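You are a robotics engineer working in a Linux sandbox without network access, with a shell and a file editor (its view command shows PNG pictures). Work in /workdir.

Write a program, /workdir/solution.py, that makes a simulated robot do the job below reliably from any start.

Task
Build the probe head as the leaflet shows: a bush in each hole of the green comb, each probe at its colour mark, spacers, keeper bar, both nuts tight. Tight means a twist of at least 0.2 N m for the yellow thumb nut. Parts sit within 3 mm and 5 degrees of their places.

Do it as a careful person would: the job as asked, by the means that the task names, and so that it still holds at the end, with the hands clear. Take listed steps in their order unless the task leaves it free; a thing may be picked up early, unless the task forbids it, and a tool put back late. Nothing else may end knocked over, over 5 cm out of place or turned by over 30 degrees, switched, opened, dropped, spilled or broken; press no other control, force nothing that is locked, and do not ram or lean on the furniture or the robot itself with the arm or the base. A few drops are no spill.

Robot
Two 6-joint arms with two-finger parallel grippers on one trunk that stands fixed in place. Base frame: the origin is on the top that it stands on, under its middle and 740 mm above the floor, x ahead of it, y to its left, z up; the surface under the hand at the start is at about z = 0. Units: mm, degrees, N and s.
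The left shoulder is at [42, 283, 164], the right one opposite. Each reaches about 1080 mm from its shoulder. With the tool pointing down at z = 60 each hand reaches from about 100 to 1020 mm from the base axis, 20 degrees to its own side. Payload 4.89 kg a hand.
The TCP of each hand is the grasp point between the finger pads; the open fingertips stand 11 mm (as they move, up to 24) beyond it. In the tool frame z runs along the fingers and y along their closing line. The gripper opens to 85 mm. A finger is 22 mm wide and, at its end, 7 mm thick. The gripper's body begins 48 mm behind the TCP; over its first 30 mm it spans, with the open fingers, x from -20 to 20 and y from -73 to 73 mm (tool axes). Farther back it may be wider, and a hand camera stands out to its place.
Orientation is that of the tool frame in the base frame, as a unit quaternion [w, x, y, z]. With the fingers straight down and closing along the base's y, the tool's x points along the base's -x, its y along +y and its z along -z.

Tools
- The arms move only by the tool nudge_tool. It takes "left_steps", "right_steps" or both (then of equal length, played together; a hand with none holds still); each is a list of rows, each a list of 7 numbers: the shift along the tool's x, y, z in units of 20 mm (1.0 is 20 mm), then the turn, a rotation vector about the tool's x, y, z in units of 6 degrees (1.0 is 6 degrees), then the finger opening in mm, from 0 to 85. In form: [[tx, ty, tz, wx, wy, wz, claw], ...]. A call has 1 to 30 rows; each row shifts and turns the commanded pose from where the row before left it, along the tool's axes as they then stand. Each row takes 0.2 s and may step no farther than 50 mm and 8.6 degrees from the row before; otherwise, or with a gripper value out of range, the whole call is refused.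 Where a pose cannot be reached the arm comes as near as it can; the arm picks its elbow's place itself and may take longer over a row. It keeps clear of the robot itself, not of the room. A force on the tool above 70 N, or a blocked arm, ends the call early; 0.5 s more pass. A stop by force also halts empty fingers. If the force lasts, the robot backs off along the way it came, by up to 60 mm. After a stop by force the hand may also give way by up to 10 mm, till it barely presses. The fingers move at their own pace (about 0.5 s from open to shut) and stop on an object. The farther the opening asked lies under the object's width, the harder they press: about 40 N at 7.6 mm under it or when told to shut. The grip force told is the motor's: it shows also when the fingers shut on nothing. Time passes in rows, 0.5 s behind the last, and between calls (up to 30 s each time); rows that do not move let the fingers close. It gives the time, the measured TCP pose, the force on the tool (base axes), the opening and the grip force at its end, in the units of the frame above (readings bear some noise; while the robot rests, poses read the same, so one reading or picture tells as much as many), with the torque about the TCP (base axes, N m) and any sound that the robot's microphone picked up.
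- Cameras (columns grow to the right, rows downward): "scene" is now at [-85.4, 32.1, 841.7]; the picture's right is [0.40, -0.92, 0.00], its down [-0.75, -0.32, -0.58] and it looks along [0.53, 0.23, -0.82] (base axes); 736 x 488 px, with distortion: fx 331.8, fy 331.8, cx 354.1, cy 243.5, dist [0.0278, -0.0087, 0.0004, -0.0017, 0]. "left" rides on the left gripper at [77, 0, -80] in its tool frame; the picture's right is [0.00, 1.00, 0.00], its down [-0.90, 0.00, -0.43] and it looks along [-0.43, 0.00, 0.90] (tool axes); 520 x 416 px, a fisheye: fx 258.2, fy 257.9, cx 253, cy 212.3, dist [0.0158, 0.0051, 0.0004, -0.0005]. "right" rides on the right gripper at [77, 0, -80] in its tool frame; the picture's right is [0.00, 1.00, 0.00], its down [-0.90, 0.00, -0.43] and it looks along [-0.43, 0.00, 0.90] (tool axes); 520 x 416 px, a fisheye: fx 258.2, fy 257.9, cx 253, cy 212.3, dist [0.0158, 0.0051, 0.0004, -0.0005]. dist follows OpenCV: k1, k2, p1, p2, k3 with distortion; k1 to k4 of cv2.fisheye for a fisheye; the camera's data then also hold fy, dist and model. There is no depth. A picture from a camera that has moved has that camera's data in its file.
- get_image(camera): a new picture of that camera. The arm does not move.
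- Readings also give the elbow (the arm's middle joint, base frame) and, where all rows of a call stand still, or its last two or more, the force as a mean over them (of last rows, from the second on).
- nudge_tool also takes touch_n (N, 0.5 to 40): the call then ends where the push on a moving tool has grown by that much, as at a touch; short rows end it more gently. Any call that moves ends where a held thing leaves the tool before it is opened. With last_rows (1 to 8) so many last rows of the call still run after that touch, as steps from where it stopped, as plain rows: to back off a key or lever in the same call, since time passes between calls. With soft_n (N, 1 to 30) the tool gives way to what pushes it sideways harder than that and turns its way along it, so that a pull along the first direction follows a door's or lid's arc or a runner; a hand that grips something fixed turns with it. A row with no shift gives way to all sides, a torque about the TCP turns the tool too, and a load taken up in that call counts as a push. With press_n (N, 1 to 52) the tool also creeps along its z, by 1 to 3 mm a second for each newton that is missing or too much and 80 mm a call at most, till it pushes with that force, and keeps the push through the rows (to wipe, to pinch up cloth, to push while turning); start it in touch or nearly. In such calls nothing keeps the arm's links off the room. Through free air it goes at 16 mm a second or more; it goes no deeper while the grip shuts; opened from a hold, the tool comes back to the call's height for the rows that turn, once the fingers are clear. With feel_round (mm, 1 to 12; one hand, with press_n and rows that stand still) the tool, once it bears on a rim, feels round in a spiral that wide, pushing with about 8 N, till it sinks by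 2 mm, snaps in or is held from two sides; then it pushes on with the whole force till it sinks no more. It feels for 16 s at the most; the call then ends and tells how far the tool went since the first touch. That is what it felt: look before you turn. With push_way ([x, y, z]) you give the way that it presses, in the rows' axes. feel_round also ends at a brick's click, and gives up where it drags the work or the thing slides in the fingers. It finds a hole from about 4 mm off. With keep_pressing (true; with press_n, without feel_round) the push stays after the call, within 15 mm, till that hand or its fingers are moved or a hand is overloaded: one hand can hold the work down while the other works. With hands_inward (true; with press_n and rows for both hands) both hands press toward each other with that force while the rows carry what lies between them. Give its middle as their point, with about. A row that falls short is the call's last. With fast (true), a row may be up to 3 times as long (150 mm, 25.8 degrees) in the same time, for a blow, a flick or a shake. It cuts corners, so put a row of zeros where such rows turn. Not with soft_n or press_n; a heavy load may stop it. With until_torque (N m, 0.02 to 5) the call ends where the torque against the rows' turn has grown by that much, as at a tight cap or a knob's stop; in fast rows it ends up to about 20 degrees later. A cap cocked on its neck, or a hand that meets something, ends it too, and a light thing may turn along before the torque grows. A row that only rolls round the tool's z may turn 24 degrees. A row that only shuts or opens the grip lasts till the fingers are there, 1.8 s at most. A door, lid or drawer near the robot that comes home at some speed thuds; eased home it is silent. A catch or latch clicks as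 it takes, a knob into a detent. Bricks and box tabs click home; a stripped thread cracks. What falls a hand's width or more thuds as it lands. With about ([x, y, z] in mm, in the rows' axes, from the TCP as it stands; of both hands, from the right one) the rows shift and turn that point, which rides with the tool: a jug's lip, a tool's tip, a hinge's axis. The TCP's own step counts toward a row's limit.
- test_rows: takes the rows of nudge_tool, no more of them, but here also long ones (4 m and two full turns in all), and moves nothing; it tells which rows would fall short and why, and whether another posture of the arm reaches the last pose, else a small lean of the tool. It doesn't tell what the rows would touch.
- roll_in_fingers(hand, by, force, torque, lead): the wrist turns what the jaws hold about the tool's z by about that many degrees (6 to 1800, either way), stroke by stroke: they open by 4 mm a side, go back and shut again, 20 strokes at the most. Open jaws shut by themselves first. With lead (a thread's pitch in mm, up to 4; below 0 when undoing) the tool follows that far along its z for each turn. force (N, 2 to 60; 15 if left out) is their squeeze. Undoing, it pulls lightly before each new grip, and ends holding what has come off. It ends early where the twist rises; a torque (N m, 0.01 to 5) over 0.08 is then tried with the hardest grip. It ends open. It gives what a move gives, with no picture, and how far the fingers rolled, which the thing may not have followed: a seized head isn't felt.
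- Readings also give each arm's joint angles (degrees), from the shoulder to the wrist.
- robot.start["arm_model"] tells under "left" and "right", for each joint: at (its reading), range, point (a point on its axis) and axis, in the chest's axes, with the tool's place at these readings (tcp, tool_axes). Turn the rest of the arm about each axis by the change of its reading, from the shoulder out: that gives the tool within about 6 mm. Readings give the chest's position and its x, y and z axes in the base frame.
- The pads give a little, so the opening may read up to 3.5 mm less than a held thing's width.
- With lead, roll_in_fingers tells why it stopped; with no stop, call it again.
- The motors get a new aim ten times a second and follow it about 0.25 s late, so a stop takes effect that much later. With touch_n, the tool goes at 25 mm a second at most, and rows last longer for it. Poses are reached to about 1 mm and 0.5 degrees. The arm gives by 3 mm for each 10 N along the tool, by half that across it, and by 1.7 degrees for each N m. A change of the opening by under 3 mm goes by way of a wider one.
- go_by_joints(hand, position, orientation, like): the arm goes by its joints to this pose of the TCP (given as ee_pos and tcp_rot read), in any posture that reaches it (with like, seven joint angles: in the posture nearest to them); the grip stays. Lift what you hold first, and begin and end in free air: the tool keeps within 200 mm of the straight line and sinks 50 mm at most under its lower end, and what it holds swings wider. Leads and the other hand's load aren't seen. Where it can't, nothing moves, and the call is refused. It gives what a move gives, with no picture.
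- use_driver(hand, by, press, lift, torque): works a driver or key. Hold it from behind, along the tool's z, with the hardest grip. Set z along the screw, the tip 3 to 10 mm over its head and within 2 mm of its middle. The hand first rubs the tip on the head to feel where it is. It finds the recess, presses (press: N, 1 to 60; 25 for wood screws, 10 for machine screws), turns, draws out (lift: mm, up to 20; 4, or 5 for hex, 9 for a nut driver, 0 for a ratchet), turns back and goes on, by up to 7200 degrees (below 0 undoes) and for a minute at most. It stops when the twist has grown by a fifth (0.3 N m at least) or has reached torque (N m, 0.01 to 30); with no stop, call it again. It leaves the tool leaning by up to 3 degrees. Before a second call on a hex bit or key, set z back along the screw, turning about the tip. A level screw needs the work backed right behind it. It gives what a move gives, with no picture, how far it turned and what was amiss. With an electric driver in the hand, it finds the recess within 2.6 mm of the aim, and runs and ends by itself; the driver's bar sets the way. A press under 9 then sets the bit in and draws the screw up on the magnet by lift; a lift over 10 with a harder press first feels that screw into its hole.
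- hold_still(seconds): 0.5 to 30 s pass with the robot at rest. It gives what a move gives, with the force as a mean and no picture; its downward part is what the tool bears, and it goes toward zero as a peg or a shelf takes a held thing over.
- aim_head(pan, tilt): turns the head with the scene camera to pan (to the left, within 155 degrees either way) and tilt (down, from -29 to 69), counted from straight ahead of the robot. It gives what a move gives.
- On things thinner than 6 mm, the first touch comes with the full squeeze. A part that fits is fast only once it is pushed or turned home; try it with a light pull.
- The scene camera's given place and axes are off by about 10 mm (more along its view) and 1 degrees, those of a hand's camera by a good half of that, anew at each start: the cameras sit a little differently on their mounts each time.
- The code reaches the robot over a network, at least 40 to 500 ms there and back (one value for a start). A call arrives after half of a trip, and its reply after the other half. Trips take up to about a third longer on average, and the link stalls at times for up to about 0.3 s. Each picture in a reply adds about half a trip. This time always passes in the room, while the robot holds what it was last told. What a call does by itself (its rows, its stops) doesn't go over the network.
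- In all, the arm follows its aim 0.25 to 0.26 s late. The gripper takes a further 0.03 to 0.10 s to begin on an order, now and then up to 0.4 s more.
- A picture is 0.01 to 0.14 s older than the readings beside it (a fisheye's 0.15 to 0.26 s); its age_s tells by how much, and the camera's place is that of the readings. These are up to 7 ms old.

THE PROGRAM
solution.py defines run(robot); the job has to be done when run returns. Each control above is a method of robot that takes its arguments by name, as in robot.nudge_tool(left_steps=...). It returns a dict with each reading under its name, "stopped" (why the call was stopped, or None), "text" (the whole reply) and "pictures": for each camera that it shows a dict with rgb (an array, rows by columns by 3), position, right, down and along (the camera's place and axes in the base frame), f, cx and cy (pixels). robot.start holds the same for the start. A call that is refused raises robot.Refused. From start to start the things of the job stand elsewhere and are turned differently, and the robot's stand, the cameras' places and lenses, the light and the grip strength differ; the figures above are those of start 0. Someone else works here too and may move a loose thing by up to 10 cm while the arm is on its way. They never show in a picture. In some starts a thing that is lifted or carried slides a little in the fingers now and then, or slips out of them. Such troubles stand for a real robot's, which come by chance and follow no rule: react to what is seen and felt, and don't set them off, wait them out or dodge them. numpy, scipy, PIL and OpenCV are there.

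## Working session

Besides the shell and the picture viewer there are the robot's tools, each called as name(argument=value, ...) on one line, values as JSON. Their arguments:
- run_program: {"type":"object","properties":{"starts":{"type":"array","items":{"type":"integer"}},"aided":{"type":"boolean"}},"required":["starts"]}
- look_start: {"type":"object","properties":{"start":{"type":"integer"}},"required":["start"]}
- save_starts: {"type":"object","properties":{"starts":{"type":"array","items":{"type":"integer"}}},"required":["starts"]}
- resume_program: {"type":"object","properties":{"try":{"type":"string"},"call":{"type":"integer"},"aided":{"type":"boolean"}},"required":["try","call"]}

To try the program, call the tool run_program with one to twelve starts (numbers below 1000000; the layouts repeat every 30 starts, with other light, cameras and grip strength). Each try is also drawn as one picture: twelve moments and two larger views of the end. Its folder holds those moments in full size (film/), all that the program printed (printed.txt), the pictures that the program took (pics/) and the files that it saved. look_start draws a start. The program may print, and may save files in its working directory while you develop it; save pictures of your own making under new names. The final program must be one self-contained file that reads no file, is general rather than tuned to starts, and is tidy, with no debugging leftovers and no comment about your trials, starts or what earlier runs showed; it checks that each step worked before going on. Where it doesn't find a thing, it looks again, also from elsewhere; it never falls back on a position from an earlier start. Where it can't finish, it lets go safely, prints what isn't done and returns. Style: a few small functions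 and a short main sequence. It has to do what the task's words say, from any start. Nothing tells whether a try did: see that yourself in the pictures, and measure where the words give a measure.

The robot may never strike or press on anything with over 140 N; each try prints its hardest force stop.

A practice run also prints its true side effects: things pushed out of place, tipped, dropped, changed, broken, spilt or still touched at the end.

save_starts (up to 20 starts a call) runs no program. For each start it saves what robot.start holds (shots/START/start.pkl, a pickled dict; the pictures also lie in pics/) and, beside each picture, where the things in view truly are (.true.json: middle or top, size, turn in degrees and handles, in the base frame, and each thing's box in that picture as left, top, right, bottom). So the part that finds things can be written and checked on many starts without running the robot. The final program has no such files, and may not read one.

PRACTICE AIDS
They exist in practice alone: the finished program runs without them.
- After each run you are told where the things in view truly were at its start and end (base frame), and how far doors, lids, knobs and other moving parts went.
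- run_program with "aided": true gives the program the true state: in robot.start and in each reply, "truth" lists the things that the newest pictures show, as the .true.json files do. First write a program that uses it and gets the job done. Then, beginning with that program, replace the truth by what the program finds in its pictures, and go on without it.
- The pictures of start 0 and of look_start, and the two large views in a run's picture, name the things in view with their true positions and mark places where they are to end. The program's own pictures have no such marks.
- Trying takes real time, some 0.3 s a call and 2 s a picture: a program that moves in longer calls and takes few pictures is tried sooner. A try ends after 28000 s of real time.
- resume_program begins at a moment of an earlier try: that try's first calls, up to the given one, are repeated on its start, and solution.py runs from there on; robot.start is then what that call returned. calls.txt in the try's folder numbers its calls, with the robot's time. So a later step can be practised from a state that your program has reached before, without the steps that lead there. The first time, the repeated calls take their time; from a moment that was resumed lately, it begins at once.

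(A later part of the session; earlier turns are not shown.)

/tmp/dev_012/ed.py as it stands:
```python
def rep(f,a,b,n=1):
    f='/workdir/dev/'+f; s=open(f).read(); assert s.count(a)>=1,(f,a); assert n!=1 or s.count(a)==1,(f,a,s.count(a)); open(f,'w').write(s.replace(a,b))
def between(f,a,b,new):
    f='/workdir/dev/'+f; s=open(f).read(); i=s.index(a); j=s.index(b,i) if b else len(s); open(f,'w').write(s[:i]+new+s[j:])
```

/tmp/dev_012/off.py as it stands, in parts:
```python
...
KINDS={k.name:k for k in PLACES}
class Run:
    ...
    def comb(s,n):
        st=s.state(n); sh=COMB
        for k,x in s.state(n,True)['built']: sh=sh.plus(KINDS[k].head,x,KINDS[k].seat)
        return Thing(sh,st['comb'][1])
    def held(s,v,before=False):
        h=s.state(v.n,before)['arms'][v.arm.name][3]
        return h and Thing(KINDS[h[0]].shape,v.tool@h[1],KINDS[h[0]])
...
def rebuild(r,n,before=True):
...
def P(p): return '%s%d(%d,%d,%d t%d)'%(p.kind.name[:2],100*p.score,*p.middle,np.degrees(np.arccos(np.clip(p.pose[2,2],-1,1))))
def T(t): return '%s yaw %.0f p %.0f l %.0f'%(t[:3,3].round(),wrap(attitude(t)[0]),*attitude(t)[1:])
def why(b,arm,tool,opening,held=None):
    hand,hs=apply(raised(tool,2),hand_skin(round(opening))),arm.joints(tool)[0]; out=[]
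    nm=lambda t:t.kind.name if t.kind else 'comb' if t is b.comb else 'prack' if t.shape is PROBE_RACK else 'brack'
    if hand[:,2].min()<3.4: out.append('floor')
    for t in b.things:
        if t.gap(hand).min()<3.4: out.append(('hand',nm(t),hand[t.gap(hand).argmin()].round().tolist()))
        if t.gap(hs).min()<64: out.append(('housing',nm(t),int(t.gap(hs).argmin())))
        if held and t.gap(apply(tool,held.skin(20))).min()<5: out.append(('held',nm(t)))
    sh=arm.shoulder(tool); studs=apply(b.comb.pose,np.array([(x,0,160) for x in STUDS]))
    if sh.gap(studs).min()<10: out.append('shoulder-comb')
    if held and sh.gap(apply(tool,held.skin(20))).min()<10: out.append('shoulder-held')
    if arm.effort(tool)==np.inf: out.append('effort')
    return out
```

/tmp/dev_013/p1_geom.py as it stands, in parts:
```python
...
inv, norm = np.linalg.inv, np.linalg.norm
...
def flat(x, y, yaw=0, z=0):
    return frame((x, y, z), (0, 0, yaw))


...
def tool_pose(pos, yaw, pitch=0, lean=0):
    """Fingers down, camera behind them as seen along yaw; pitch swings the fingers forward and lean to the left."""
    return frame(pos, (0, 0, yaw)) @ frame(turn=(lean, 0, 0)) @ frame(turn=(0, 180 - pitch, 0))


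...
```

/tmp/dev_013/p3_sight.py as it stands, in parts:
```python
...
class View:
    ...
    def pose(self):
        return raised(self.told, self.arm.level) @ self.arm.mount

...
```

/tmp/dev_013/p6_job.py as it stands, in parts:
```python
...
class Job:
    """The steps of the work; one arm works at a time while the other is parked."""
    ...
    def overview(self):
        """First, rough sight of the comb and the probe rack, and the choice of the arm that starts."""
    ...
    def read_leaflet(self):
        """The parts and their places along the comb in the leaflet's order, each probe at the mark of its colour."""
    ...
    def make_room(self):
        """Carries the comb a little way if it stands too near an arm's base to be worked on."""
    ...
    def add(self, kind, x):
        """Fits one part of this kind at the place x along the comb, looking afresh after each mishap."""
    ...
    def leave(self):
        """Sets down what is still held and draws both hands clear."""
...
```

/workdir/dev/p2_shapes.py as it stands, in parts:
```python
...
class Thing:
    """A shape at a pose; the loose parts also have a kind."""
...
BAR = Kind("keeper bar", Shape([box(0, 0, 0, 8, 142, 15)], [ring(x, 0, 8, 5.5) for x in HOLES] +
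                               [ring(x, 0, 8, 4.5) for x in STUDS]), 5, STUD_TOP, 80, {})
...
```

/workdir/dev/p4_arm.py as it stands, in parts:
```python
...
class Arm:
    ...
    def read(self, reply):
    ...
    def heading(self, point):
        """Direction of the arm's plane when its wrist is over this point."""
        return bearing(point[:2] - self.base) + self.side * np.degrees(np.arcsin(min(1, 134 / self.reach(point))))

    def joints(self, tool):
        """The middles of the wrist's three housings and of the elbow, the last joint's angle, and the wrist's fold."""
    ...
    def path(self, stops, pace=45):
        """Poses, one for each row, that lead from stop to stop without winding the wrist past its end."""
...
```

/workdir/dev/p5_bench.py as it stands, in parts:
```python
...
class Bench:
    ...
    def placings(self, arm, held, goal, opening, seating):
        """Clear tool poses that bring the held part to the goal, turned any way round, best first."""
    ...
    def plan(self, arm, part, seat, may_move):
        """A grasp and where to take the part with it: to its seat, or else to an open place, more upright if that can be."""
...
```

```bash
cd /workdir; cat dev/p3_sight.py
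```

```text
# ---------------------------------------------------------------- sight

CAMERA = frame((77, 0, -80), (0, -25.5, 0)) @ frame(turn=(0, 0, 90))


def sample(image, pixels, method=cv2.INTER_LINEAR):
    """The image's values at these pixels; zero outside it."""
    count = pixels.size // 2
    grid = np.resize(pixels.astype(np.float32), (count // 256 + 1, 256, 2))
    values = cv2.remap(image, grid, None, method).reshape(-1, *image.shape[2:])
    return values[:count].reshape(*pixels.shape[:-1], *image.shape[2:])


def edge_field(image, noise=None):
    """For each pixel, how clearly a sharp edge runs through it and which way (as a doubled angle); and the noise."""
    smooth = cv2.GaussianBlur(image, None, 0.7)
    dx, dy = (cv2.Sobel(smooth, -1, *order, scale=1 / 8) for order in ((1, 0), (0, 1)))
    field = np.dstack([(dx * dx - dy * dy).sum(2), (2 * dx * dy).sum(2), (dx * dx + dy * dy).sum(2)])
    field = cv2.GaussianBlur(field, None, 0.6)
    slope = np.sqrt(field[..., 2]) + 1e-6
    noise = noise or float(np.percentile(slope[20:250, 80:-80], 25))
    ridge = (slope - cv2.GaussianBlur(slope, None, 2)).clip(0)
    weight = 1.2 * ridge / (ridge + noise) / slope ** 2
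    return cv2.GaussianBlur(field[..., :2] * weight[..., None], None, 0.8), noise


def doubled(normals):
    return np.c_[normals[:, 0] ** 2 - normals[:, 1] ** 2, 2 * normals[:, 0] * normals[:, 1]]


class View:
    """One picture of a hand's fisheye camera."""

    def __init__(self, picture, arm):
        axes = Rotation.from_matrix(np.transpose([picture[key] for key in ("right", "down", "along")]))
        self.arm, self.told = arm, frame(picture["position"], axes.as_rotvec(degrees=True))
        self.focal, self.centre = np.array([picture["f"], picture["fy"]]), np.array([picture["cx"], picture["cy"]])
        self.bend = [*picture["dist"][::-1], 1]
        self.image = np.log(picture["rgb"].astype(np.float32) + 20)
        self.field, self.noise = edge_field(self.image)
        self.fingers = Shape([*hand_shape(arm.width).solids[:6], box(0, 0, -90, -58, 20, 60)])
        self.mask()

    @property
    def tool(self):
        return raised(self.told, self.arm.level) @ inv(CAMERA)

    @property
    def pose(self):
        return raised(self.told, self.arm.level) @ self.arm.mount

    def mask(self, *things):
        """Leaves out the picture's rim and what the fingers and these things cover."""
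        height, width = self.image.shape[:2]
        pixels = np.stack(np.meshgrid(np.arange(1.5, width, 4), np.arange(1.5, height, 4)), -1)
        eye, shut = self.pose[:3, 3], norm(pixels - self.centre, axis=-1) > 1.06 * self.focal[0]
        for thing in (Thing(self.fingers, self.tool), *things):
            local = apply(inv(thing.pose), np.vstack([eye, eye + 400 * self.rays(pixels).reshape(-1, 3)]))
            shut |= thing.shape.hides(local[1:], local[0], swell=1).reshape(shut.shape)
        shut[[0, -1]] = shut[:, [0, -1]] = True
        self.open = cv2.resize((~shut).astype(np.float32), (width, height)).round()
        return self

    def project(self, points):
        local = apply(inv(self.pose), points)
        radius = np.hypot(local[..., 0], local[..., 1]) + 1e-9
        angle = np.arctan2(radius, local[..., 2])
        return local[..., :2] * (angle * np.polyval(self.bend, angle ** 2) / radius)[..., None] * self.focal + self.centre

    def rays(self, pixels):
        offset = (pixels - self.centre) / self.focal
        angle = bent = norm(offset, axis=-1, keepdims=True)
        for _ in range(4):
            angle = bent / np.polyval(self.bend, angle ** 2)
        return np.concatenate([unit(offset) * np.sin(angle), np.cos(angle)], -1) @ self.pose[:3, :3].T

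    def sees(self, point):
        return sample(self.open, self.project(point[None]))[0] == 1

    def outline(self, thing):
        """The thing's edge points as seen from here, their normals in the picture, and how broadside they show."""
        eye = self.pose[:3, 3]
        points, tangents = thing.edges(eye)
        broadside = norm(np.cross(tangents, unit(points - eye)), axis=1)
        return points, unit(self.project(points + tangents / 10) - self.project(points))[:, ::-1] * (-1, 1), broadside

    def agreement(self, thing, shifts):
        """For each shift of the thing and each of its edge points: the picture's support, and how much that counts."""
        points, normals, broadside = self.outline(thing)
        pixels = self.project(points + shifts[:, None])
        weight = sample(self.open, pixels) * broadside ** 2
        return np.array([(sample(self.field, pixels) * doubled(normals)).sum(-1) * weight, weight])

    def misses(self, thing, reach):
        """Edge points, their pixels per mm across the edge, and how far off the picture's edge lies."""
        points, normals, broadside = self.outline(thing)
        pixels, steps = self.project(points), np.arange(-reach - 1, reach + 1.1, 0.5)
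        profile = sample(self.image, pixels[:, None] + normals[:, None] * steps[:, None], cv2.INTER_CUBIC)
        contrast, steps = norm(profile[:, 3:] - profile[:, :-3], axis=2), steps[1:-2] + 0.25
        peak = (contrast[:, 1:-1] >= contrast[:, :-2]) & (contrast[:, 1:-1] >= contrast[:, 2:])
        merit = peak * np.sqrt(contrast[:, 1:-1]) * np.exp(-(steps[1:-1] / reach) ** 2)
        best = merit.argmax(1) + 1
        a, b, c = (contrast[np.arange(len(best)), best + i] for i in (-1, 0, 1))
        miss = steps[best] + 0.25 * (a - c) / np.minimum(a - 2 * b + c, -1e-6)
        slope = np.stack([((self.project(points + e) - pixels) * normals).sum(1) for e in np.eye(3)], 1)
        good = peak.any(1) & (b > 5 * self.noise) & (broadside > 0.5) & (sample(self.open, pixels) == 1)
        return points[good], slope[good], miss[good]


def score(thing, views, shifts=np.zeros((1, 3))):
    """How well the pictures bear the thing out at each shift: near 1 if it is there, near 0 if not."""
    support, count = sum(view.agreement(thing, shifts).sum(-1) for view in views)
    return support / (count + 8)


def shows_all_round(part, views):
    """Whether both flanks and both ends of a part show edges, as far as they are in sight."""
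    sums = np.full((2, 4), [[0.5], [2]])
    for view in views:
        points, tangents = part.shape.edges((inv(part.pose) @ view.pose)[:3, 3])
        sides = np.where(np.abs(tangents[:, 2]) > 0.7, points[:, 1] > 0, 2 + (points[:, 2] > part.kind.length / 2))
        sums += view.agreement(part, np.zeros((1, 3)))[:, 0] @ np.eye(4)[sides]
    return (sums[0] / sums[1]).min() > 0.08


def colour(points, views):
    """The colour at these points against the bench's: red and blue over green, and brightness (logarithms)."""
    values = [np.zeros((1, 3))]
    for view in views:
        pixels = view.project(points)
        values.append(sample(view.image, pixels)[sample(view.open, pixels) == 1] - view.arm.grey)
    red, green, blue = np.vstack(values).T
    return np.median([red - green, blue - green, green], axis=1)


def has_its_colours(part, views):
    for index, (low, high) in part.kind.paint.items():
        _, _, bottom, top, _, _, radius = part.kind.shape.solids[index]
        tint = colour(apply(part.pose, ring(0, 0, (bottom + top) / 2, 0.7 * radius)[:, :3]), views)
        if (tint < low).any() or (tint > high).any():
            return False
    return True


def is_real(part, views):
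    """Whether a fitted part is really there; any straight edges look rather like the flanks of a lying one."""
    is_lying = abs(part.pose[2, 2]) < 0.9
    return (part.score > part.kind.least_score + 0.1 * (not is_lying) and has_its_colours(part, views)
            and (not is_lying or part.kind.shape is PROBE or shows_all_round(part, views)))


def effect(points, slope, axes):
    """How a small motion along and about these axes moves the edge points across their edges."""
    slope = slope @ axes[:3, :3]
    return np.c_[slope, np.radians(np.cross(apply(inv(axes), points), slope))]


def solve(effects, misses, give, gone, tolerance):
    """The motion that best removes the misses, heedless of outliers and held back by the give."""
    step, stiffness = np.zeros(len(give)), 1 / (np.array(give, float) ** 2 + 1e-9)
    for _ in range(8):
        weighted = effects.T / (tolerance ** 2 + (misses - effects @ step) ** 2)
        step = np.linalg.solve(weighted @ effects + np.diag(stiffness), weighted @ misses - stiffness * gone)
    return step


def fit(thing, views, give, reaches=(4, 3, 2, 2), axes=np.eye(4)):
    """The thing, moved until its edges lie on those of the pictures; give tells how freely along and about the axes."""
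    gone = np.zeros(6)
    for reach in reaches:
        axes = frame(thing.middle - axes[:3, 3]) @ axes
        points, slope, misses = map(np.concatenate, zip(*[view.misses(thing, reach) for view in views]))
        step = solve(effect(points, slope, axes), misses, give, gone, reach / 4)
        thing, gone = thing.at(axes @ frame(step[:3], step[3:]) @ inv(axes) @ thing.pose), gone + step
    return thing.at(thing.pose, score(thing, views)[0])


def square(span, step=1):
    """Level shifts on a grid."""
    grid = np.arange(-span, span + 0.1, step)
    return np.array([(x, y, 0) for x in grid for y in grid])


def search(things, views, shifts):
    """The best of the things, each tried at all the shifts."""
    scores = np.array([score(thing, views, shifts) for thing in things])
    best, shift = np.unravel_index(scores.argmax(), scores.shape)
    return things[best].at(frame(shifts[shift]) @ things[best].pose, scores.max())


def follow(thing, views, give, shifts, turns=((0, 0, 0),), axes=np.eye(4)):
    """The thing fitted where it was, or, if that is clearly better, shifted and turned about the axes."""
    pivot = frame(thing.middle - axes[:3, 3]) @ axes
    turned = [thing.at(pivot @ frame(turn=turn) @ inv(pivot) @ thing.pose) for turn in turns]
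    turned = [guess for guess in turned if guess.skin(20)[:, 2].min() > -2] or [thing]
    near, far = (fit(guess, views, give, (3, 2, 2), axes) for guess in (thing, search(turned, views, shifts)))
    return far if far.score > near.score + 0.05 else near


class Survey:
    """Several views laid over one another on level planes, to find things anywhere in an area."""

    def __init__(self, views, corner, far_corner, step=1.25):
        self.views, self.step, self.levels = views, step, {}
        self.grid = np.stack(np.meshgrid(*[np.arange(a, b, step) for a, b in zip(corner, far_corner)]), -1)

    def level(self, z):
        """The views' mean edge field on the plane at this height."""
        if z not in self.levels:
            points = np.dstack([self.grid, np.full(self.grid.shape[:2], z)])
            total, weights = 0, 0.2
            for view in self.views:
                pixels = view.project(points).astype(np.float32)
                steepness = unit(view.pose[:3, 3] - points)[..., 2:].astype(np.float32)
                weight = cv2.remap(view.open, pixels, None, cv2.INTER_LINEAR)[..., None] * steepness.clip(0) ** 3
                field, _ = edge_field(cv2.remap(view.image, pixels, None, cv2.INTER_LINEAR), view.noise)
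                total, weights = total + field * weight, weights + weight
            self.levels[z] = cv2.split(total / weights)
        return self.levels[z]

    def match(self, thing):
        """How well the thing's outline from above fits, lengthwise and crosswise, at each place of the area."""
        points, tangents = thing.edges(np.array([0, 0, 1e5]))
        level = np.percentile(points[np.abs(tangents[:, 2]) < 0.1, 2], 65)
        keep = (np.abs(points[:, 2] - level) < 12) & (np.abs(tangents[:, 2]) < 0.7)
        crosswise, product = np.abs(tangents @ thing.pose[:3, 1]) > 0.7, 1
        for group in (keep & crosswise, keep & ~crosswise):
            cells = (points[group, :2] / self.step).round().astype(int)
            half = np.abs(cells).max()
            kernel = np.zeros((2 * half + 1, 2 * half + 1, 2), np.float32)
            np.add.at(kernel, (cells[:, 1] + half, cells[:, 0] + half), -doubled(unit(tangents[group, :2])) / len(cells))
            product = product * sum(cv2.filter2D(field, -1, part, borderType=cv2.BORDER_CONSTANT)
                                    for field, part in zip(self.level(4 * round(level / 4)), cv2.split(kernel))).clip(0.06)
        return np.sqrt(product)

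    def peaks(self, things, count):
        """The likeliest places for the things (given at the origin, each turned a little more than the last)."""
        matches = np.array([self.match(thing) for thing in things])
        tops = np.argwhere((matches > 0.12) & (matches == maximum_filter(matches, (5, 9, 9), mode="wrap")))
        return [things[i].at(flat(*self.grid[row, column]) @ things[i].pose)
                for i, row, column in tops[np.argsort(-matches[tuple(tops.T)])[:count]]]


LEVEL = (10, 10, 0, 0, 0, 10)


def find_flat(shape, views, area):
    """Finds a large thing that stands on the bench, or None."""
    guesses = Survey(views, *area, 3).peaks([Thing(shape, flat(0, 0, yaw)) for yaw in range(0, 180, 3)], 6)
    best = max((fit(guess.at(guess.pose @ flat(0, 0, yaw)), views, (10, 10, 6, 1, 1, 10), (5, 4, 3, 2, 2))
                for guess in guesses for yaw in (0, 180)), key=lambda guess: guess.score, default=None)
    if best and best.score > 0.45:
        return fit(best.at(flat(*best.pose[:2, 3], bearing(best.pose[:2, 0]))), views, LEVEL)


def find_bar(views, area):
    """Finds the keeper bar, which may lean on something, or None."""
    best, freely = None, functools.partial(fit, give=(20, 10, 20, 8, 8, 10), reaches=(8, 6, 4, 3, 2))
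    for z, view in itertools.product((15, 45, 70), views):
        guesses = Survey([view], *area, 3).peaks([Thing(BAR.shape, flat(0, 0, yaw, z), BAR) for yaw in range(0, 180, 3)], 3)
        for guess, tilt in itertools.product(guesses, (0, -20, 20)):
            bar = freely(freely(guess.at(guess.pose @ frame(turn=(0, tilt, 0))), [view]), views)
            best = bar if bar.score > (best.score if best else 0.4) else best
        if best:
            return fit(search([best], views, np.outer(range(-108, 109, 36), best.pose[:3, 0])), views, (3, 3, 3, 2, 2, 3))


def rests_on(part, fixtures, floor):
    """Whether the part could lie there: beside or on the fixtures, not in or under them."""
    skin, above = part.skin(5), part.middle + np.outer(range(0, 25, 5), (0, 0, 1))
    gap = min(fixture.gap(skin).min() for fixture in fixtures)
    return gap > -4.2 and (floor == 0 or gap < 3) and all(fixture.gap(above).min() > 3 for fixture in fixtures)


def stands_apart(part, others):
    return all(min(other.gap(part.middle[None])[0], part.gap(other.middle[None])[0]) > 3 for other in others)


def fit_loose(part, views, shifts=square(1)):
    """A loose part fitted to the views, in those ways in which it can have shifted and turned where it rests."""
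    axis = part.pose[:3, 2]
    if part.kind is BAR:
        return follow(part, views, (3, 3, 2, 2, 2, 3), shifts, [(0, 0, yaw) for yaw in (-2, 0, 2)])
    if abs(axis[2]) > 0.9:
        return follow(part, views, (3, 3, 0.3, 0, 0, 0), shifts)
    turns = [(0, tilt, yaw) for tilt in (-12, 0, 12) for yaw in range(-10, 11, 5)]
    return follow(part, views, (3, 3, 0.2, 0, 2, 8), shifts, turns, flat(0, 0, bearing(axis)))


def find_parts(survey, seated, kinds, fixtures, floors):
    """The round parts in the survey's area, best seen first: the seated ones that are there, and loose ones of the kinds."""
    def views_of(guess):
        return [view for view in survey.views if view.sees(guess.middle)]

    def is_likely(guess):
        views = views_of(guess)
        return views and has_its_colours(guess, views) and score(guess, views)[0] > 0.12

    guesses, parts = list(filter(is_likely, seated)), []
    for kind, floor in itertools.product(set(kinds) - {BAR}, floors):
        for ways in filter(None, (kind.standing(floor), kind.lying(floor))):
            peaks = (guess for guess in survey.peaks(ways, 300) if rests_on(guess, fixtures, floor))
            guesses += itertools.islice(filter(is_likely, peaks), 12)
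    for part in sorted((fit_loose(guess, views_of(guess)) for guess in guesses), key=lambda part: -part.score):
        if views_of(part) and is_real(part, views_of(part)) and stands_apart(part, parts):
            parts.append(part)
    return parts


def calibrate(arm, comb, views):
    """Works out how the camera sits on the hand from views of the comb; gives the comb, or None if they don't agree."""
    seen, guesses = [], [comb.at(comb.pose @ flat(0, 0, yaw, z)) for yaw in (-4, -2, 0, 2, 4) for z in (-6, 0, 6)]
    for view in views:
        own = fit(search(guesses, [view], square(24, 1.5)), [view], (8, 8, 8, 2, 2, 3), (5, 4, 3, 2, 2))
        points = view.misses(own, 2)[0]
        if own.score > 0.4:
            seen.append((view, apply(inv(own.pose), points), view.project(points)))

    def errors(x):
        arm.mount, arm.level = frame(x[:3], x[3:6]), x[6]
        return np.concatenate([(view.project(apply(comb.pose @ flat(*x[7:]), points)) - pixels).ravel()
                               for view, points, pixels in seen] + [x[:7] / (5, 5, 5, 1, 1, 1, 1)])

    x = least_squares(errors, np.zeros(10), loss="cauchy", f_scale=0.7).x
    if len(seen) >= 4 and np.median(np.abs(errors(x))) < 0.4:
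        return fit(comb.at(comb.pose @ flat(*x[7:])), [view.mask() for view in views], LEVEL, (2, 2))
```

```bash
cd /workdir; export OMP_NUM_THREADS=1; sed -i "s/'prack' if t.shape is PROBE_RACK else 'brack'/'mast' if t is MAST else 'prack' if t.shape is PROBE_RACK else 'brack'/" dev/off.py; cat > /tmp/t16.py <<'E'
exec(open('/workdir/dev/off.py').read())
import os
# re-plan every fetch of non-upright parts and of the bar with the present planner
for run in sorted(glob.glob('/workdir/runs/01[23]_*')):
    run=os.path.basename(run); r=Run(run); seen=set()
    for k,e in enumerate(r.ev):
        if e[1]=='fetch' and e[2]=='in':
            st=e[3]; nxt=r.ev[k+1][3]
            gone=[p for p in st['parts'] if not any(np.allclose(p[1],q[1]) for q in nxt['parts'])]
            if not gone: continue
            kind=KINDS[gone[0][0]]; part=Thing(kind.shape,gone[0][1],kind)
            key=(kind.name,tuple((part.middle/20).round()))
            if part.is_upright and kind is not BAR or key in seen: continue
            seen.add(key)
            job=rebuild(r,e[0],False); job=rebuild(r,e[0]+1,True); b=job.bench; b.parts=[p for p in b.parts if norm(p.middle-part.middle)>2]
            x=[s for s in st['steps'] if s not in st['built']][0][1]; seat=b.comb.pose@flat(x,0,0,kind.seat); arm=getattr(job,st['arm']); arm.held=None
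            arm.pose=tool_pose((300,arm.side*200,250),arm.heading(np.array([300,arm.side*200])))
            t=time.time(); pl=b.plan(arm,part,seat,True)
            pp=pl and next(b.placings(arm,pl[0].held(pl[0].tool),pl[1],pl[0].opening,pl[1] is seat))
            print(run,P(part),arm.name,pl and (T(pl[0].tool),'seat' if pl[1] is seat else 'rest %.0f'%pl[1][2,2],T(pp),round(arm.joints(pp)[2])),'%.1fs'%(time.time()-t),flush=True)
E
python /tmp/t16.py
```

```text
012_start1 bu0(403,274,12 t81) left ('[398. 271.  32.] yaw 28 p 20 l 0', 'seat', '[280.  66.  71.] yaw 157 p -61 l -0', 28) 2.8s
012_start1 bu0(435,547,12 t82) left ('[433. 546.  31.] yaw 42 p 10 l 0', 'rest 0', '[370. 669.  31.] yaw -90 p 11 l 0', -5) 0.3s
012_start1 bu0(307,676,12 t81) left ('[303. 672.  32.] yaw 45 p 30 l 0', 'seat', '[313.  56.  71.] yaw 172 p -52 l -0', 36) 3.4s
012_start1 bu0(456,404,12 t78) left None 3.7s
012_start1 bu0(224,322,38 t94) left ('[221. 323.  59.] yaw 1 p -15 l 0', 'rest 0', '[357. 163.  33.] yaw -15 p -28 l 0', -2) 0.7s
012_start1 bu0(226,556,12 t93) left None 2.7s
012_start1 bu0(392,512,38 t73) left ('[379. 517.  53.] yaw 92 p 2 l 0', 'rest 0', '[393. 656.  29.] yaw -15 p 2 l 8', 1) 1.0s
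012_start1 bu0(456,372,12 t79) left None 2.7s
012_start1 bu0(275,473,50 t72) left ('[289. 474.  65.] yaw 90 p -2 l 0', 'rest 0', '[387. 658.  29.] yaw 135 p -2 l -9', -4) 0.6s
012_start1 bu0(264,319,38 t82) left ('[251. 319.  55.] yaw 89 p 2 l 0', 'rest 0', '[370. 161.  29.] yaw -105 p 2 l -1', -2) 0.7s
012_start1 bu0(467,355,20 t73) left ('[475. 356.  40.] yaw 3 p -30 l 0', 'rest 1', '[373. 180.  45.] yaw 0 p 43 l 0', 20) 0.2s
012_start1 bu0(235,334,38 t92) left ('[249. 330.  59.] yaw -89 p -15 l 0', 'rest 0', '[372. 154.  30.] yaw -105 p -15 l -11', 12) 0.5s
012_start1 bu0(254,365,38 t75) left ('[265. 365.  56.] yaw 0 p -50 l 0', 'rest 1', '[357. 164.  47.] yaw -15 p 25 l 0', 3) 0.4s
012_start1 bu0(252,309,20 t96) left None 3.4s
012_start1 bu0(411,328,20 t90) left ('[419. 329.  40.] yaw -0 p 2 l 0', 'rest 0', '[386. 181.  30.] yaw -15 p -6 l 0', 0) 0.6s
012_start1 bu0(227,536,12 t94) left ('[241. 542.  34.] yaw 90 p -15 l 0', 'rest 0', '[389. 667.  30.] yaw 135 p -15 l 13', -10) 0.4s
012_start1 bu0(232,459,38 t74) left None 1.6s
012_start1 bu0(231,439,38 t64) left ('[237. 440.  59.] yaw 0 p -15 l 0', 'rest 0', '[355. 164.  34.] yaw -15 p 2 l 0', 0) 0.4s
012_start10 bu0(430,243,5 t180) left ('[437. 260.  41.] yaw -113 p 40 l 0', 'rest 0', '[453. 234.  25.] yaw -15 p -58 l 0', 4) 2.4s
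012_start10 bu0(358,260,12 t81) left None 0.7s
012_start10 bu0(313,320,38 t84) left ('[325. 321.  53.] yaw 1 p -60 l 0', 'seat', '[158.  97.  74.] yaw 32 p 25 l -0', 24) 0.2s
012_start10 bu0(230,177,67 t98) left ('[238. 166.  89.] yaw 30 p -2 l 0', 'rest 0', '[314.  36.  30.] yaw 45 p -2 l 17', 0) 0.5s
012_start10 bu0(274,320,38 t94) left ('[278. 320.  57.] yaw -0 p -10 l 0', 'rest 0', '[364.  84.  30.] yaw -30 p -23 l 0', 0) 0.2s
012_start10 bu0(370,253,12 t82) left None 0.9s
012_start10 bu0(245,119,67 t88) left ('[259. 123.  87.] yaw -56 p -15 l 0', 'rest 0', '[309.  35.  31.] yaw -120 p -15 l -6', 12) 0.6s
012_start10 bu0(492,321,20 t80) left ('[501. 321.  39.] yaw 0 p -40 l 0', 'rest 1', '[394.  96.  45.] yaw 15 p 40 l 0', 34) 0.4s
012_start10 bu0(293,305,38 t97) left ('[296. 319.  59.] yaw -6 p -2 l 0', 'rest 0', '[415.  98.  28.] yaw -105 p -1 l -16', -1) 0.7s
012_start10 bu0(505,403,20 t96) left ('[499. 404.  40.] yaw -4 p 30 l 0', 'rest 1', '[420. 697.  38.] yaw 60 p -67 l 0', -3) 0.3s
012_start10 bu0(277,559,12 t94) left ('[291. 560.  32.] yaw 90 p -2 l 0', 'rest 0', '[372. 683.  29.] yaw 135 p -2 l 12', 1) 0.5s
012_start10 bu0(317,388,28 t68) left ('[320. 389.  51.] yaw -2 p -15 l 0', 'rest 0', '[364. 659.  34.] yaw -105 p -29 l 0', 11) 0.4s
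012_start10 bu0(277,318,20 t94) left None 2.1s
012_start11 bu0(413,357,12 t81) left ('[415. 351.  32.] yaw 102 p 30 l 0', 'seat', '[342. 131.  71.] yaw 168 p -52 l 0', 21) 0.3s
012_start11 ke0(290,549,22 t0) left ('[291. 549.  44.] yaw 88 p 0 l 0', 'seat', '[270. 147. 106.] yaw -12 p 0 l 0', 0) 0.1s
012_start12 sp0(293,-43,9 t88) right ('[295. -33.  30.] yaw -97 p 20 l 0', 'seat', '[139. 190.  79.] yaw 113 p -68 l -0', -30) 0.3s
012_start12 ke0(298,455,22 t0) left ('[299. 455.  44.] yaw 90 p 0 l 0', 'seat', '[275. 156. 106.] yaw -7 p -0 l 0', 0) 0.1s
012_start15 ke0(292,609,22 t0) left ('[293. 610.  44.] yaw 93 p 0 l 0', 'seat', '[315. 265. 106.] yaw 60 p -0 l 0', 0) 0.1s
012_start15 ke0(131,97,4 t0) left ('[131.  97.  26.] yaw -90 p 0 l 0', 'seat', '[315. 266. 106.] yaw 60 p -0 l 0', 0) 0.1s
012_start19 bu0(482,333,12 t88) left ('[481. 335.  31.] yaw -46 p 10 l 0', 'rest 0', '[421. 258.  31.] yaw -165 p 17 l 0', -5) 0.3s
012_start19 bu0(382,296,12 t81) left ('[377. 300.  32.] yaw -30 p 20 l 0', 'seat', '[139. 128.  70.] yaw 35 p -62 l 0', -37) 0.2s
012_start19 bu0(342,263,12 t81) left ('[345. 265.  31.] yaw 30 p -10 l 0', 'rest 0', '[419. 260.  31.] yaw 0 p -10 l 0', -1) 0.3s
012_start19 bu0(339,271,12 t81) left ('[342. 272.  31.] yaw 15 p -10 l 0', 'rest 0', '[419. 260.  31.] yaw 0 p -10 l 0', -1) 0.3s
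012_start19 bu0(347,96,12 t81) left ('[343.  92.  32.] yaw 45 p 20 l 0', 'seat', '[140. 127.  70.] yaw 35 p -62 l 0', -37) 0.2s
012_start19 ke0(297,505,22 t0) left ('[298. 506.  44.] yaw 90 p 0 l 0', 'seat', '[199. 168. 106.] yaw 35 p 0 l 0', 0) 0.2s
012_start2 ke0(298,554,22 t0) left ('[299. 554.  44.] yaw 90 p 0 l 0', 'seat', '[325. 194. 106.] yaw -5 p 0 l 0', 0) 0.2s
012_start2 nu0(526,481,13 t83) left ('[524. 482.  35.] yaw 91 p -2 l 0', 'rest 0', '[448. 319.  36.] yaw -75 p -2 l 6', 3) 0.8s
012_start5 sp0(241,-70,8 t90) right ('[230. -70.  29.] yaw -3 p 30 l 0', 'seat', '[298.  73.  79.] yaw -102 p -59 l -0', 37) 0.3s
012_start6 ke0(197,453,22 t0) left ('[197. 528.  46.] yaw 90 p -20 l 0', 'seat', '[295. 118. 108.] yaw -9 p -20 l -0', -6) 1.1s
012_start6 ke0(169,558,21 t0) left ('[139. 627.  45.] yaw 114 p -10 l 0', 'seat', '[296. 117. 107.] yaw -9 p -10 l 0', -4) 2.9s
012_start6 ke0(170,558,21 t0) left ('[139. 626.  45.] yaw 115 p -10 l 0', 'seat', '[296. 118. 107.] yaw -9 p -10 l -0', -3) 2.6s
012_start9 sp0(245,-3,8 t90) right ('[235.  -4.  29.] yaw 2 p 20 l 0', 'rest 1', '[184.  -6.  22.] yaw 45 p -70 l 0', 6) 0.3s
012_start9 ke0(298,554,22 t0) left ('[298. 555.  44.] yaw 90 p 0 l 0', 'seat', '[235. 188. 106.] yaw 44 p 0 l 0', 0) 0.1s
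013_start1 bu0(404,273,12 t83) left ('[398. 271.  32.] yaw 28 p 20 l 0', 'seat', '[304.  42.  70.] yaw -68 p -63 l 0', 17) 0.1s
013_start1 bu0(434,546,12 t84) left ('[436. 548.  32.] yaw 42 p -2 l 0', 'rest 0', '[366. 666.  32.] yaw -105 p 1 l 0', 0) 0.3s
013_start10 bu0(430,243,5 t180) left ('[441. 258.  41.] yaw -126 p 40 l 0', 'rest 0', '[453. 234.  25.] yaw -15 p -58 l 0', 4) 1.6s
013_start10 bu0(402,87,12 t81) left ('[400.  82.  32.] yaw 60 p 20 l 0', 'seat', '[185. 114.  70.] yaw 31 p -62 l 0', -36) 0.1s
013_start10 ke0(297,455,22 t2) left ('[298. 455.  44.] yaw 90 p 0 l 0', 'seat', '[247. 151. 106.] yaw 31 p 0 l 0', 0) 0.1s
013_start13 sp0(235,147,64 t91) right None 1.5s
013_start13 sp0(351,87,8 t85) right ('[343.  81.  28.] yaw 36 p 30 l 0', 'seat', '[135. 172.  77.] yaw 124 p -65 l 0', -36) 0.2s
013_start13 ke0(297,555,22 t2) left ('[297. 556.  45.] yaw 90 p 0 l 0', 'seat', '[268. 196. 106.] yaw 19 p -0 l 0', 0) 0.1s
013_start14 ke0(293,545,22 t1) left ('[293. 545.  44.] yaw 90 p 0 l 0', 'seat', '[225. 153. 106.] yaw 4 p 0 l -0', 0) 0.1s
013_start15 ke0(292,609,22 t1) left ('[293. 610.  44.] yaw 93 p 0 l 0', 'seat', '[314. 265. 106.] yaw 60 p 0 l 0', 0) 0.1s
013_start17 ke0(297,555,22 t2) left ('[298. 555.  44.] yaw 90 p 0 l 0', 'seat', '[264. 180. 106.] yaw 10 p -0 l -0', 0) 0.1s
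013_start17 nu0(242,-124,13 t91) right ('[ 234. -123.   33.] yaw -7 p 30 l 0', 'rest 1', '[187. -10.  18.] yaw 30 p -62 l 0', 14) 0.3s
013_start18 sp0(236,-118,9 t89) right ('[ 225. -117.   29.] yaw -9 p 30 l 0', 'seat', '[189.  32.  79.] yaw 132 p -60 l -0', -45) 0.2s
013_start18 ke0(298,454,23 t2) left ('[298. 455.  45.] yaw 90 p 0 l 0', 'seat', '[317.  76. 106.] yaw 28 p 0 l 0', 0) 0.1s
013_start3 ke0(297,506,22 t1) left ('[297. 506.  44.] yaw 90 p 0 l 0', 'seat', '[319. 202. 106.] yaw 6 p 0 l -0', 0) 0.1s
013_start4 ke0(296,455,22 t1) left ('[297. 455.  44.] yaw 90 p 0 l 0', 'seat', '[273. 158. 106.] yaw -5 p -0 l -0', 0) 0.1s
013_start5 sp0(241,-70,9 t90) right ('[231. -71.  30.] yaw -2 p 30 l 0', 'seat', '[300.  73.  79.] yaw -102 p -59 l -0', 37) 0.2s
013_start5 ke0(298,554,22 t1) left ('[299. 554.  44.] yaw 90 p 0 l 0', 'seat', '[329. 218. 106.] yaw -102 p -0 l -0', 0) 0.1s
013_start8 ke0(297,504,22 t1) left ('[297. 505.  44.] yaw 90 p 0 l 0', 'seat', '[242. 137. 106.] yaw -12 p -0 l -0', 0) 0.1s
013_start8 nu0(202,-245,13 t91) right ('[ 199. -237.   33.] yaw -64 p 30 l 0', 'rest 1', '[189. -20.  18.] yaw 0 p -61 l 0', 30) 0.4s
```

```bash
cd /workdir; export OMP_NUM_THREADS=1; cat > /tmp/e1.py <<'E'
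exec(open('/workdir/dev/ed.py').read())
between('p6_job.py','def run(robot):',None,'''def run(robot):
    job, steps = Job(robot), []
    try:
        job.overview()
        steps = job.read_leaflet()
        job.make_room()
        for kind, x in steps:
            job.add(kind, x)
        print("The probe head is built.")
    except (GiveUp, Mishap, robot.Refused) as trouble:
        missing = ", ".join(kind.name for kind, _ in steps[len(job.built):]) or "all parts"
        print(f"Not done: {trouble}. Still to be fitted: {missing}.")
    job.leave()
''')
E
python /tmp/e1.py; cat dev/build.sh; dev/build.sh tail.py
```

```text
#!/bin/bash
cd /workdir/dev; cat p[0-9]_*.py $@ > ../solution.py; python -m pyflakes ../solution.py 2>/dev/null; python -c "exec(open('../solution.py').read())"; wc -l ../solution.py
1513 ../solution.py
```

run_program(starts=[1,6,30,32,37,39,41,42,45,46,48,49], aided=true)

```text
start 1: the program ran to its end; ended at 1484 s after 931 calls; force stops 0; side effects: none; picture: runs/014_start1/film.png
truly, at the start (base frame, mm): green probe comb middle [244.0, 66.0, 49.0], turned -8.0 degrees; insulating bush middle [350.0, 515.0, 27.0], turned -83.0 degrees; red contact probe middle [318.0, -105.0, 50.0], turned -90.0 degrees; insulating bush middle [318.0, 415.0, 29.0], turned -90.0 degrees; black contact probe middle [378.0, -105.0, 50.0], turned -90.0 degrees; insulating bush middle [337.0, 296.0, 19.0], turned 159.0 degrees; red contact probe middle [318.0, -165.0, 50.0], turned -90.0 degrees; insulating bush middle [426.0, 538.0, 10.0], turned 151.0 degrees; black contact probe middle [378.0, -165.0, 50.0], turned -90.0 degrees; insulating bush middle [443.0, 440.0, 19.0], turned -14.0 degrees; red contact probe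 middle [318.0, -225.0, 50.0], turned -90.0 degrees; insulating bush middle [418.0, 280.0, 10.0], turned 99.0 degrees; black contact probe middle [378.0, -225.0, 50.0], turned -90.0 degrees; keeper bar middle [248.0, 455.0, 22.0], turned -90.0 degrees; steel spacer middle [109.0, -51.0, 12.0], turned -17.0 degrees; steel spacer middle [245.0, -129.0, 20.0], turned 170.0 degrees
truly, at the end (base frame, mm): green probe comb middle [243.0, 64.0, 49.0], turned -8.0 degrees; insulating bush middle [261.0, 62.0, 47.0], turned -160.0 degrees; red contact probe middle [296.0, 56.0, 62.0], turned -141.0 degrees; black contact probe middle [261.0, 62.0, 62.0], turned -140.0 degrees; insulating bush middle [225.0, 66.0, 47.0], turned 148.0 degrees; red contact probe middle [154.0, 76.0, 62.0], turned -130.0 degrees; insulating bush middle [331.0, 51.0, 47.0], turned 149.0 degrees; black contact probe middle [189.0, 71.0, 62.0], turned -113.0 degrees; insulating bush middle [189.0, 72.0, 47.0], turned -52.0 degrees; red contact probe middle [225.0, 66.0, 62.0], turned -112.0 degrees; insulating bush middle [296.0, 56.0, 47.0], turned 180.0 degrees; black contact probe middle [331.0, 51.0, 62.0], turned -115.0 degrees; keeper bar middle [242.0, 64.0, 84.0], turned 172.0 degrees; steel spacer middle [370.0, 46.0, 68.0], turned 142.0 degrees; yellow thumb nut middle [369.0, 46.0, 96.0], turned 169.0 degrees; yellow thumb nut middle [116.0, 81.0, 96.0], turned 170.0 degrees
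n, or is held from two sides; the commanded pose is now the measured one
   #924 1384s ['screw_down'] roll_ z 126.3 [ 0.5 -0.6  0.1] fingers rolled: 1000.0 | strokes: 7
   #925 1453s ['screw_down'] roll_ z 123.0 [ 0.4 -0.8 -0.6] fingers rolled: 1080.0 | strokes: 7
   #926 1476s ['screw_down'] roll_ z 122.8 [ 0.2 -0.7  0.8] fingers rolled: 100.0 | strokes: 3 | stopped: the twist at the wrist rose to the torque asked for
#926 1476s screw_down ('[369.7  46.3 122.7] yaw 11 p 0.1 l 0.6', [-128, 128]) 
#929 1479s inspect nut [369.9  46.9  87.3] t0 s0.67 
The probe head is built.
#931 1484s cpu 197
.........................................................................................................................................................................................................................................................................................................................................................................................................................................................................................................................................................................................................................................................................................................................................................................................................................................................................................................................................................................................................................................................................................................................................................................................................................................................................................................................................................................................................................................................................................................................................................................................................................................................................................................................................................................................................................................................................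...................................................................................................

start 6: the program ran to its end; ended at 978 s after 653 calls; force stops 0; side effects: none; picture: runs/014_start6/film.png
truly, at the start (base frame, mm): green probe comb middle [135.0, 131.0, 49.0], turned -9.0 degrees; insulating bush middle [268.0, 475.0, 29.0], turned -90.0 degrees; red contact probe middle [268.0, -105.0, 50.0], turned -90.0 degrees; insulating bush middle [268.0, 415.0, 29.0], turned -90.0 degrees; black contact probe middle [328.0, -105.0, 50.0], turned -90.0 degrees; insulating bush middle [268.0, 355.0, 29.0], turned -90.0 degrees; red contact probe middle [268.0, -165.0, 50.0], turned -90.0 degrees; insulating bush middle [374.0, 512.0, 19.0], turned 85.0 degrees; black contact probe middle [328.0, -165.0, 50.0], turned -90.0 degrees; insulating bush middle [368.0, 372.0, 19.0], turned 76.0 degrees; red contact probe middle [268.0, -225.0, 50.0], turned -90.0 degrees; insulating bush middle [387.0, 325.0, 19.0], turned 105.0 degrees; black contact probe middle [328.0, -225.0, 50.0], turned -90.0 degrees; keeper bar middle [198.0, 455.0, 22.0], turned -90.0 degrees; steel spacer middle [93.0, -93.0, 12.0], turned -145.0 degrees; steel spacer middle [188.0, -193.0, 20.0], turned 15.0 degrees
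truly, at the end (base frame, mm): green probe comb middle [223.0, 130.0, 49.0], turned -9.0 degrees; insulating bush middle [205.0, 132.0, 47.0], turned -128.0 degrees; red contact probe middle [206.0, 133.0, 62.0], turned -143.0 degrees; insulating bush middle [135.0, 144.0, 47.0], turned -123.0 degrees; black contact probe middle [312.0, 116.0, 62.0], turned -134.0 degrees; insulating bush middle [169.0, 138.0, 47.0], turned -100.0 degrees; red contact probe middle [134.0, 144.0, 62.0], turned -133.0 degrees; insulating bush middle [276.0, 122.0, 47.0], turned 16.0 degrees; black contact probe middle [169.0, 138.0, 62.0], turned -118.0 degrees; insulating bush middle [312.0, 116.0, 47.0], turned 59.0 degrees; red contact probe middle [275.0, 122.0, 62.0], turned -116.0 degrees; insulating bush middle [241.0, 128.0, 47.0], turned 109.0 degrees; black contact probe middle [241.0, 128.0, 62.0], turned -116.0 degrees; keeper bar middle [198.0, 455.0, 22.0], turned -90.0 degrees; steel spacer middle [-41.0, -77.0, 12.0], turned -141.0 degrees; steel spacer middle [97.0, 149.0, 68.0], turned -18.0 degrees

#433 608s pick ('held [-0.1  0.  33.9] r [ 0.  -0.1  0. ] s0.00', 16.9) 
   #435 610s ['insert'] nudge z 184.2 [-0.4 -0.2  0. ] stopped in row 8 (right hand): the held thing left the tool; the commanded pose is now the measured one
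Trying again: the spacer slipped out of the fingers.
#443 621s inspect None 
#455 632s survey  (6 cpu)
#482 662s survey  (14 cpu)
#519 713s survey  (27 cpu)
#549 775s survey  (20 cpu)
#585 834s survey  (24 cpu)
#614 889s survey  (19 cpu)
#650 949s survey  (21 cpu)
Not done: no spacer is in sight. Still to be fitted: spacer, keeper bar, nut, nut.
#653 978s cpu 203
............................................................................................................................................................................................................................................................................................................................................................................................................................................................................................................................................................................................................................................................................................................................................................................................................................................................................................................................................................................................................................................................................................................................................................................................................................................................................................................................................................................................................................................................................................................................................................................................................................................................................................................................................................................................................................................................................................................................................................................

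start 30: the program ran to its end; ended at 1234 s after 584 calls; force stops 0; side effects: none; picture: runs/014_start30/film.png
truly, at the start (base frame, mm): green probe comb middle [255.0, 216.0, 49.0], turned -49.0 degrees; insulating bush middle [368.0, 575.0, 29.0], turned -90.0 degrees; red contact probe middle [368.0, -5.0, 50.0], turned -90.0 degrees; insulating bush middle [368.0, 515.0, 29.0], turned -90.0 degrees; black contact probe middle [428.0, -5.0, 50.0], turned -90.0 degrees; insulating bush middle [395.0, 391.0, 19.0], turned -128.0 degrees; red contact probe middle [368.0, -65.0, 50.0], turned -90.0 degrees; insulating bush middle [487.0, 615.0, 19.0], turned -148.0 degrees; black contact probe middle [428.0, -65.0, 50.0], turned -90.0 degrees; insulating bush middle [428.0, 515.0, 29.0], turned -90.0 degrees; red contact probe middle [368.0, -125.0, 50.0], turned -90.0 degrees; insulating bush middle [468.0, 396.0, 19.0], turned -79.0 degrees; black contact probe middle [428.0, -125.0, 50.0], turned -90.0 degrees; keeper bar middle [298.0, 555.0, 22.0], turned -90.0 degrees; steel spacer middle [331.0, 16.0, 20.0], turned -5.0 degrees; steel spacer middle [236.0, -33.0, 12.0], turned 174.0 degrees
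truly, at the end (base frame, mm): green probe comb middle [282.0, 215.0, 49.0], turned -109.0 degrees; red contact probe middle [289.0, 232.0, 62.0], turned -51.0 degrees; black contact probe middle [277.0, 197.0, 62.0], turned -58.0 degrees; red contact probe middle [312.0, 299.0, 62.0], turned -57.0 degrees; black contact probe middle [301.0, 265.0, 62.0], turned -45.0 degrees; red contact probe middle [265.0, 164.0, 62.0], turned -39.0 degrees; black contact probe middle [253.0, 130.0, 62.0], turned -45.0 degrees; keeper bar middle [282.0, 215.0, 84.0], turned -109.0 degrees; steel spacer middle [240.0, 94.0, 68.0], turned 96.0 degrees; yellow thumb nut middle [240.0, 94.0, 96.0], turned 161.0 degrees; yellow thumb nut middle [325.0, 335.0, 96.0], turned -27.0 degrees; teal t-shirt middle [330.0, -478.0, 48.0], its own corners (two of the hem, then the upper outer ends) [[339.0, -572.0, 7.0], [312.0, -468.0, 6.0], [460.0, -559.0, 16.0], [271.0, -547.0, 5.0]], the middle of its top edge [363.0, -368.0, 9.0], 12% lying open; laundry bin middle [353.0, -470.0, 45.0], turned 0.0 degrees; probe kit board middle [358.0, -106.0, 27.0], turned -90.0 degrees
again, or is held from two sides; the commanded pose is now the measured one
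   #577 1136s ['screw_down'] roll_ z 121.6 [ 0.8 -0.4 -0.5] fingers rolled: 1070.0 | strokes: 7
   #578 1204s ['screw_down'] roll_ z 118.3 [0.1 0.4 0.5] fingers rolled: 1080.0 | strokes: 7
   #579 1225s ['screw_down'] roll_ z 118.4 [-0.9  0.2 -0.1] fingers rolled: 21.0 | strokes: 2 | stopped: the twist at the wrist rose to the torque asked for
#579 1225s screw_down ('[240.8  94.4 117.6] yaw 49 p -0.5 l 0.2', [-128, 128]) 
#582 1228s inspect nut [240.4  94.1  87.1] t0 s0.61 
The probe head is built.
#584 1234s cpu 98
......................................................................................................................................................................................................................................................................................................................................................................................................................................................................................................................................................................................................................................................................................................................................................................................................................................................................................................................................................................................................................................................................................................................................................................................................................................................................................................................................................................................................................................................................................................................................................................................................................................................................................................................................................................................................................................................................................................................................................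......................

start 32: the program ran to its end; ended at 1527 s after 683 calls; force stops 0; side effects: none; picture: runs/014_start32/film.png
truly, at the start (base frame, mm): green probe comb middle [306.0, 264.0, 49.0], turned -5.0 degrees; insulating bush middle [368.0, 575.0, 29.0], turned -90.0 degrees; red contact probe middle [368.0, -5.0, 50.0], turned -90.0 degrees; insulating bush middle [368.0, 515.0, 29.0], turned -90.0 degrees; black contact probe middle [428.0, -5.0, 50.0], turned -90.0 degrees; insulating bush middle [368.0, 455.0, 29.0], turned -90.0 degrees; red contact probe middle [368.0, -65.0, 50.0], turned -90.0 degrees; insulating bush middle [475.0, 578.0, 19.0], turned -7.0 degrees; black contact probe middle [428.0, -65.0, 50.0], turned -90.0 degrees; insulating bush middle [428.0, 515.0, 29.0], turned -90.0 degrees; red contact probe middle [368.0, -125.0, 50.0], turned -90.0 degrees; insulating bush middle [396.0, 406.0, 27.0], turned -142.0 degrees; black contact probe middle [428.0, -125.0, 50.0], turned -90.0 degrees; keeper bar middle [298.0, 555.0, 22.0], turned -90.0 degrees; steel spacer middle [322.0, -14.0, 20.0], turned -45.0 degrees; steel spacer middle [238.0, -42.0, 12.0], turned 14.0 degrees
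truly, at the end (base frame, mm): green probe comb middle [325.0, 193.0, 49.0], turned -5.0 degrees; insulating bush middle [415.0, 185.0, 47.0], turned -28.0 degrees; black contact probe middle [272.0, 198.0, 62.0], turned -129.0 degrees; insulating bush middle [379.0, 188.0, 47.0], turned 142.0 degrees; black contact probe middle [414.0, 185.0, 62.0], turned -111.0 degrees; keeper bar middle [326.0, 193.0, 84.0], turned 175.0 degrees; steel spacer middle [453.0, 181.0, 68.0], turned -49.0 degrees; yellow thumb nut middle [198.0, 205.0, 96.0], turned 43.0 degrees; yellow thumb nut middle [452.0, 181.0, 96.0], turned 88.0 degrees; teal t-shirt middle [330.0, -478.0, 48.0], its own corners (two of the hem, then the upper outer ends) [[339.0, -572.0, 7.0], [312.0, -468.0, 6.0], [460.0, -559.0, 16.0], [271.0, -547.0, 5.0]], the middle of its top edge [363.0, -368.0, 9.0], 12% lying open; laundry bin middle [353.0, -470.0, 45.0], turned 0.0 degrees; probe kit board middle [358.0, -105.0, 27.0], turned -90.0 degrees
s again, or is held from two sides; the commanded pose is now the measured one
   #676 1423s ['screw_down'] roll_ z 121.7 [-1.2  0.2 -0.5] fingers rolled: 1000.0 | strokes: 7
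   #677 1493s ['screw_down'] roll_ z 120.0 [0.5 0.6 1.2] fingers rolled: 1080.0 | strokes: 7
   #678 1516s ['screw_down'] roll_ z 119.9 [0.7 0.8 0. ] fingers rolled: 100.0 | strokes: 3 | stopped: the twist at the wrist rose to the torque asked for
#678 1516s screw_down ('[452.5 181.  119.6] yaw 20 p 0.5 l 0.3', [-128, 128]) 
#681 1520s inspect nut [452.8 181.1  88. ] t0 s0.67 
The probe head is built.
#683 1526s cpu 192
............................................................................................................................................................................................................................................................................................................................................................................................................................................................................................................................................................................................................................................................................................................................................................................................................................................................................................................................................................................................................................................................................................................................................................................................................................................................................................................................................................................................................................................................................................................................................................................................................................................................................................................................................................................................................................................................................................................................................................................

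start 37: the program ran to its end; ended at 1344 s after 720 calls; force stops 0; side effects: none; picture: runs/014_start37/film.png
truly, at the start (base frame, mm): green probe comb middle [286.0, 76.0, 49.0], turned -2.0 degrees; insulating bush middle [368.0, 475.0, 29.0], turned -90.0 degrees; red contact probe middle [368.0, -105.0, 50.0], turned -90.0 degrees; insulating bush middle [368.0, 415.0, 29.0], turned -90.0 degrees; black contact probe middle [428.0, -105.0, 50.0], turned -90.0 degrees; insulating bush middle [400.0, 296.0, 19.0], turned -141.0 degrees; red contact probe middle [368.0, -165.0, 50.0], turned -90.0 degrees; insulating bush middle [428.0, 475.0, 29.0], turned -90.0 degrees; black contact probe middle [428.0, -165.0, 50.0], turned -90.0 degrees; insulating bush middle [484.0, 400.0, 19.0], turned 50.0 degrees; red contact probe middle [368.0, -225.0, 50.0], turned -90.0 degrees; insulating bush middle [490.0, 325.0, 19.0], turned 46.0 degrees; black contact probe middle [428.0, -225.0, 50.0], turned -90.0 degrees; keeper bar middle [298.0, 455.0, 22.0], turned -90.0 degrees; steel spacer middle [263.0, -145.0, 20.0], turned 180.0 degrees; steel spacer middle [168.0, -165.0, 12.0], turned -78.0 degrees
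truly, at the end (base frame, mm): green probe comb middle [286.0, 78.0, 49.0], turned -2.0 degrees; insulating bush middle [269.0, 77.0, 47.0], turned -123.0 degrees; red contact probe middle [341.0, 77.0, 62.0], turned -122.0 degrees; insulating bush middle [196.0, 81.0, 47.0], turned -113.0 degrees; black contact probe middle [376.0, 76.0, 62.0], turned -121.0 degrees; insulating bush middle [341.0, 77.0, 47.0], turned -151.0 degrees; red contact probe middle [269.0, 77.0, 62.0], turned -108.0 degrees; insulating bush middle [231.0, 78.0, 47.0], turned -114.0 degrees; black contact probe middle [232.0, 78.0, 62.0], turned -106.0 degrees; insulating bush middle [376.0, 76.0, 47.0], turned 20.0 degrees; red contact probe middle [197.0, 81.0, 62.0], turned -108.0 degrees; insulating bush middle [304.0, 77.0, 47.0], turned 40.0 degrees; black contact probe middle [304.0, 78.0, 62.0], turned -96.0 degrees; keeper bar middle [287.0, 78.0, 84.0], turned 178.0 degrees; steel spacer middle [414.0, 74.0, 68.0], turned 142.0 degrees; yellow thumb nut middle [158.0, 81.0, 96.0], turned -60.0 degrees
again, or is held from two sides; the commanded pose is now the measured one
   #712 1237s ['screw_down'] roll_ z 120.3 [-0.3  0.  -0.5] fingers rolled: 1080.0 | strokes: 7
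   #713 1308s ['screw_down'] roll_ z 115.3 [0.  0.4 0.2] fingers rolled: 1080.0 | strokes: 7
   #714 1328s ['screw_down'] roll_ z 115.3 [0.2 0.1 0.7] fingers rolled: 15.0 | strokes: 2 | stopped: the twist at the wrist rose to the torque asked for
#714 1328s screw_down ('[414.5  73.8 116.3] yaw -14 p -0.7 l -0.1', [-128, 128]) 
#717 1331s inspect nut [414.4  74.9  87.2] t0 s0.63 
The probe head is built.
#720 1344s cpu 131
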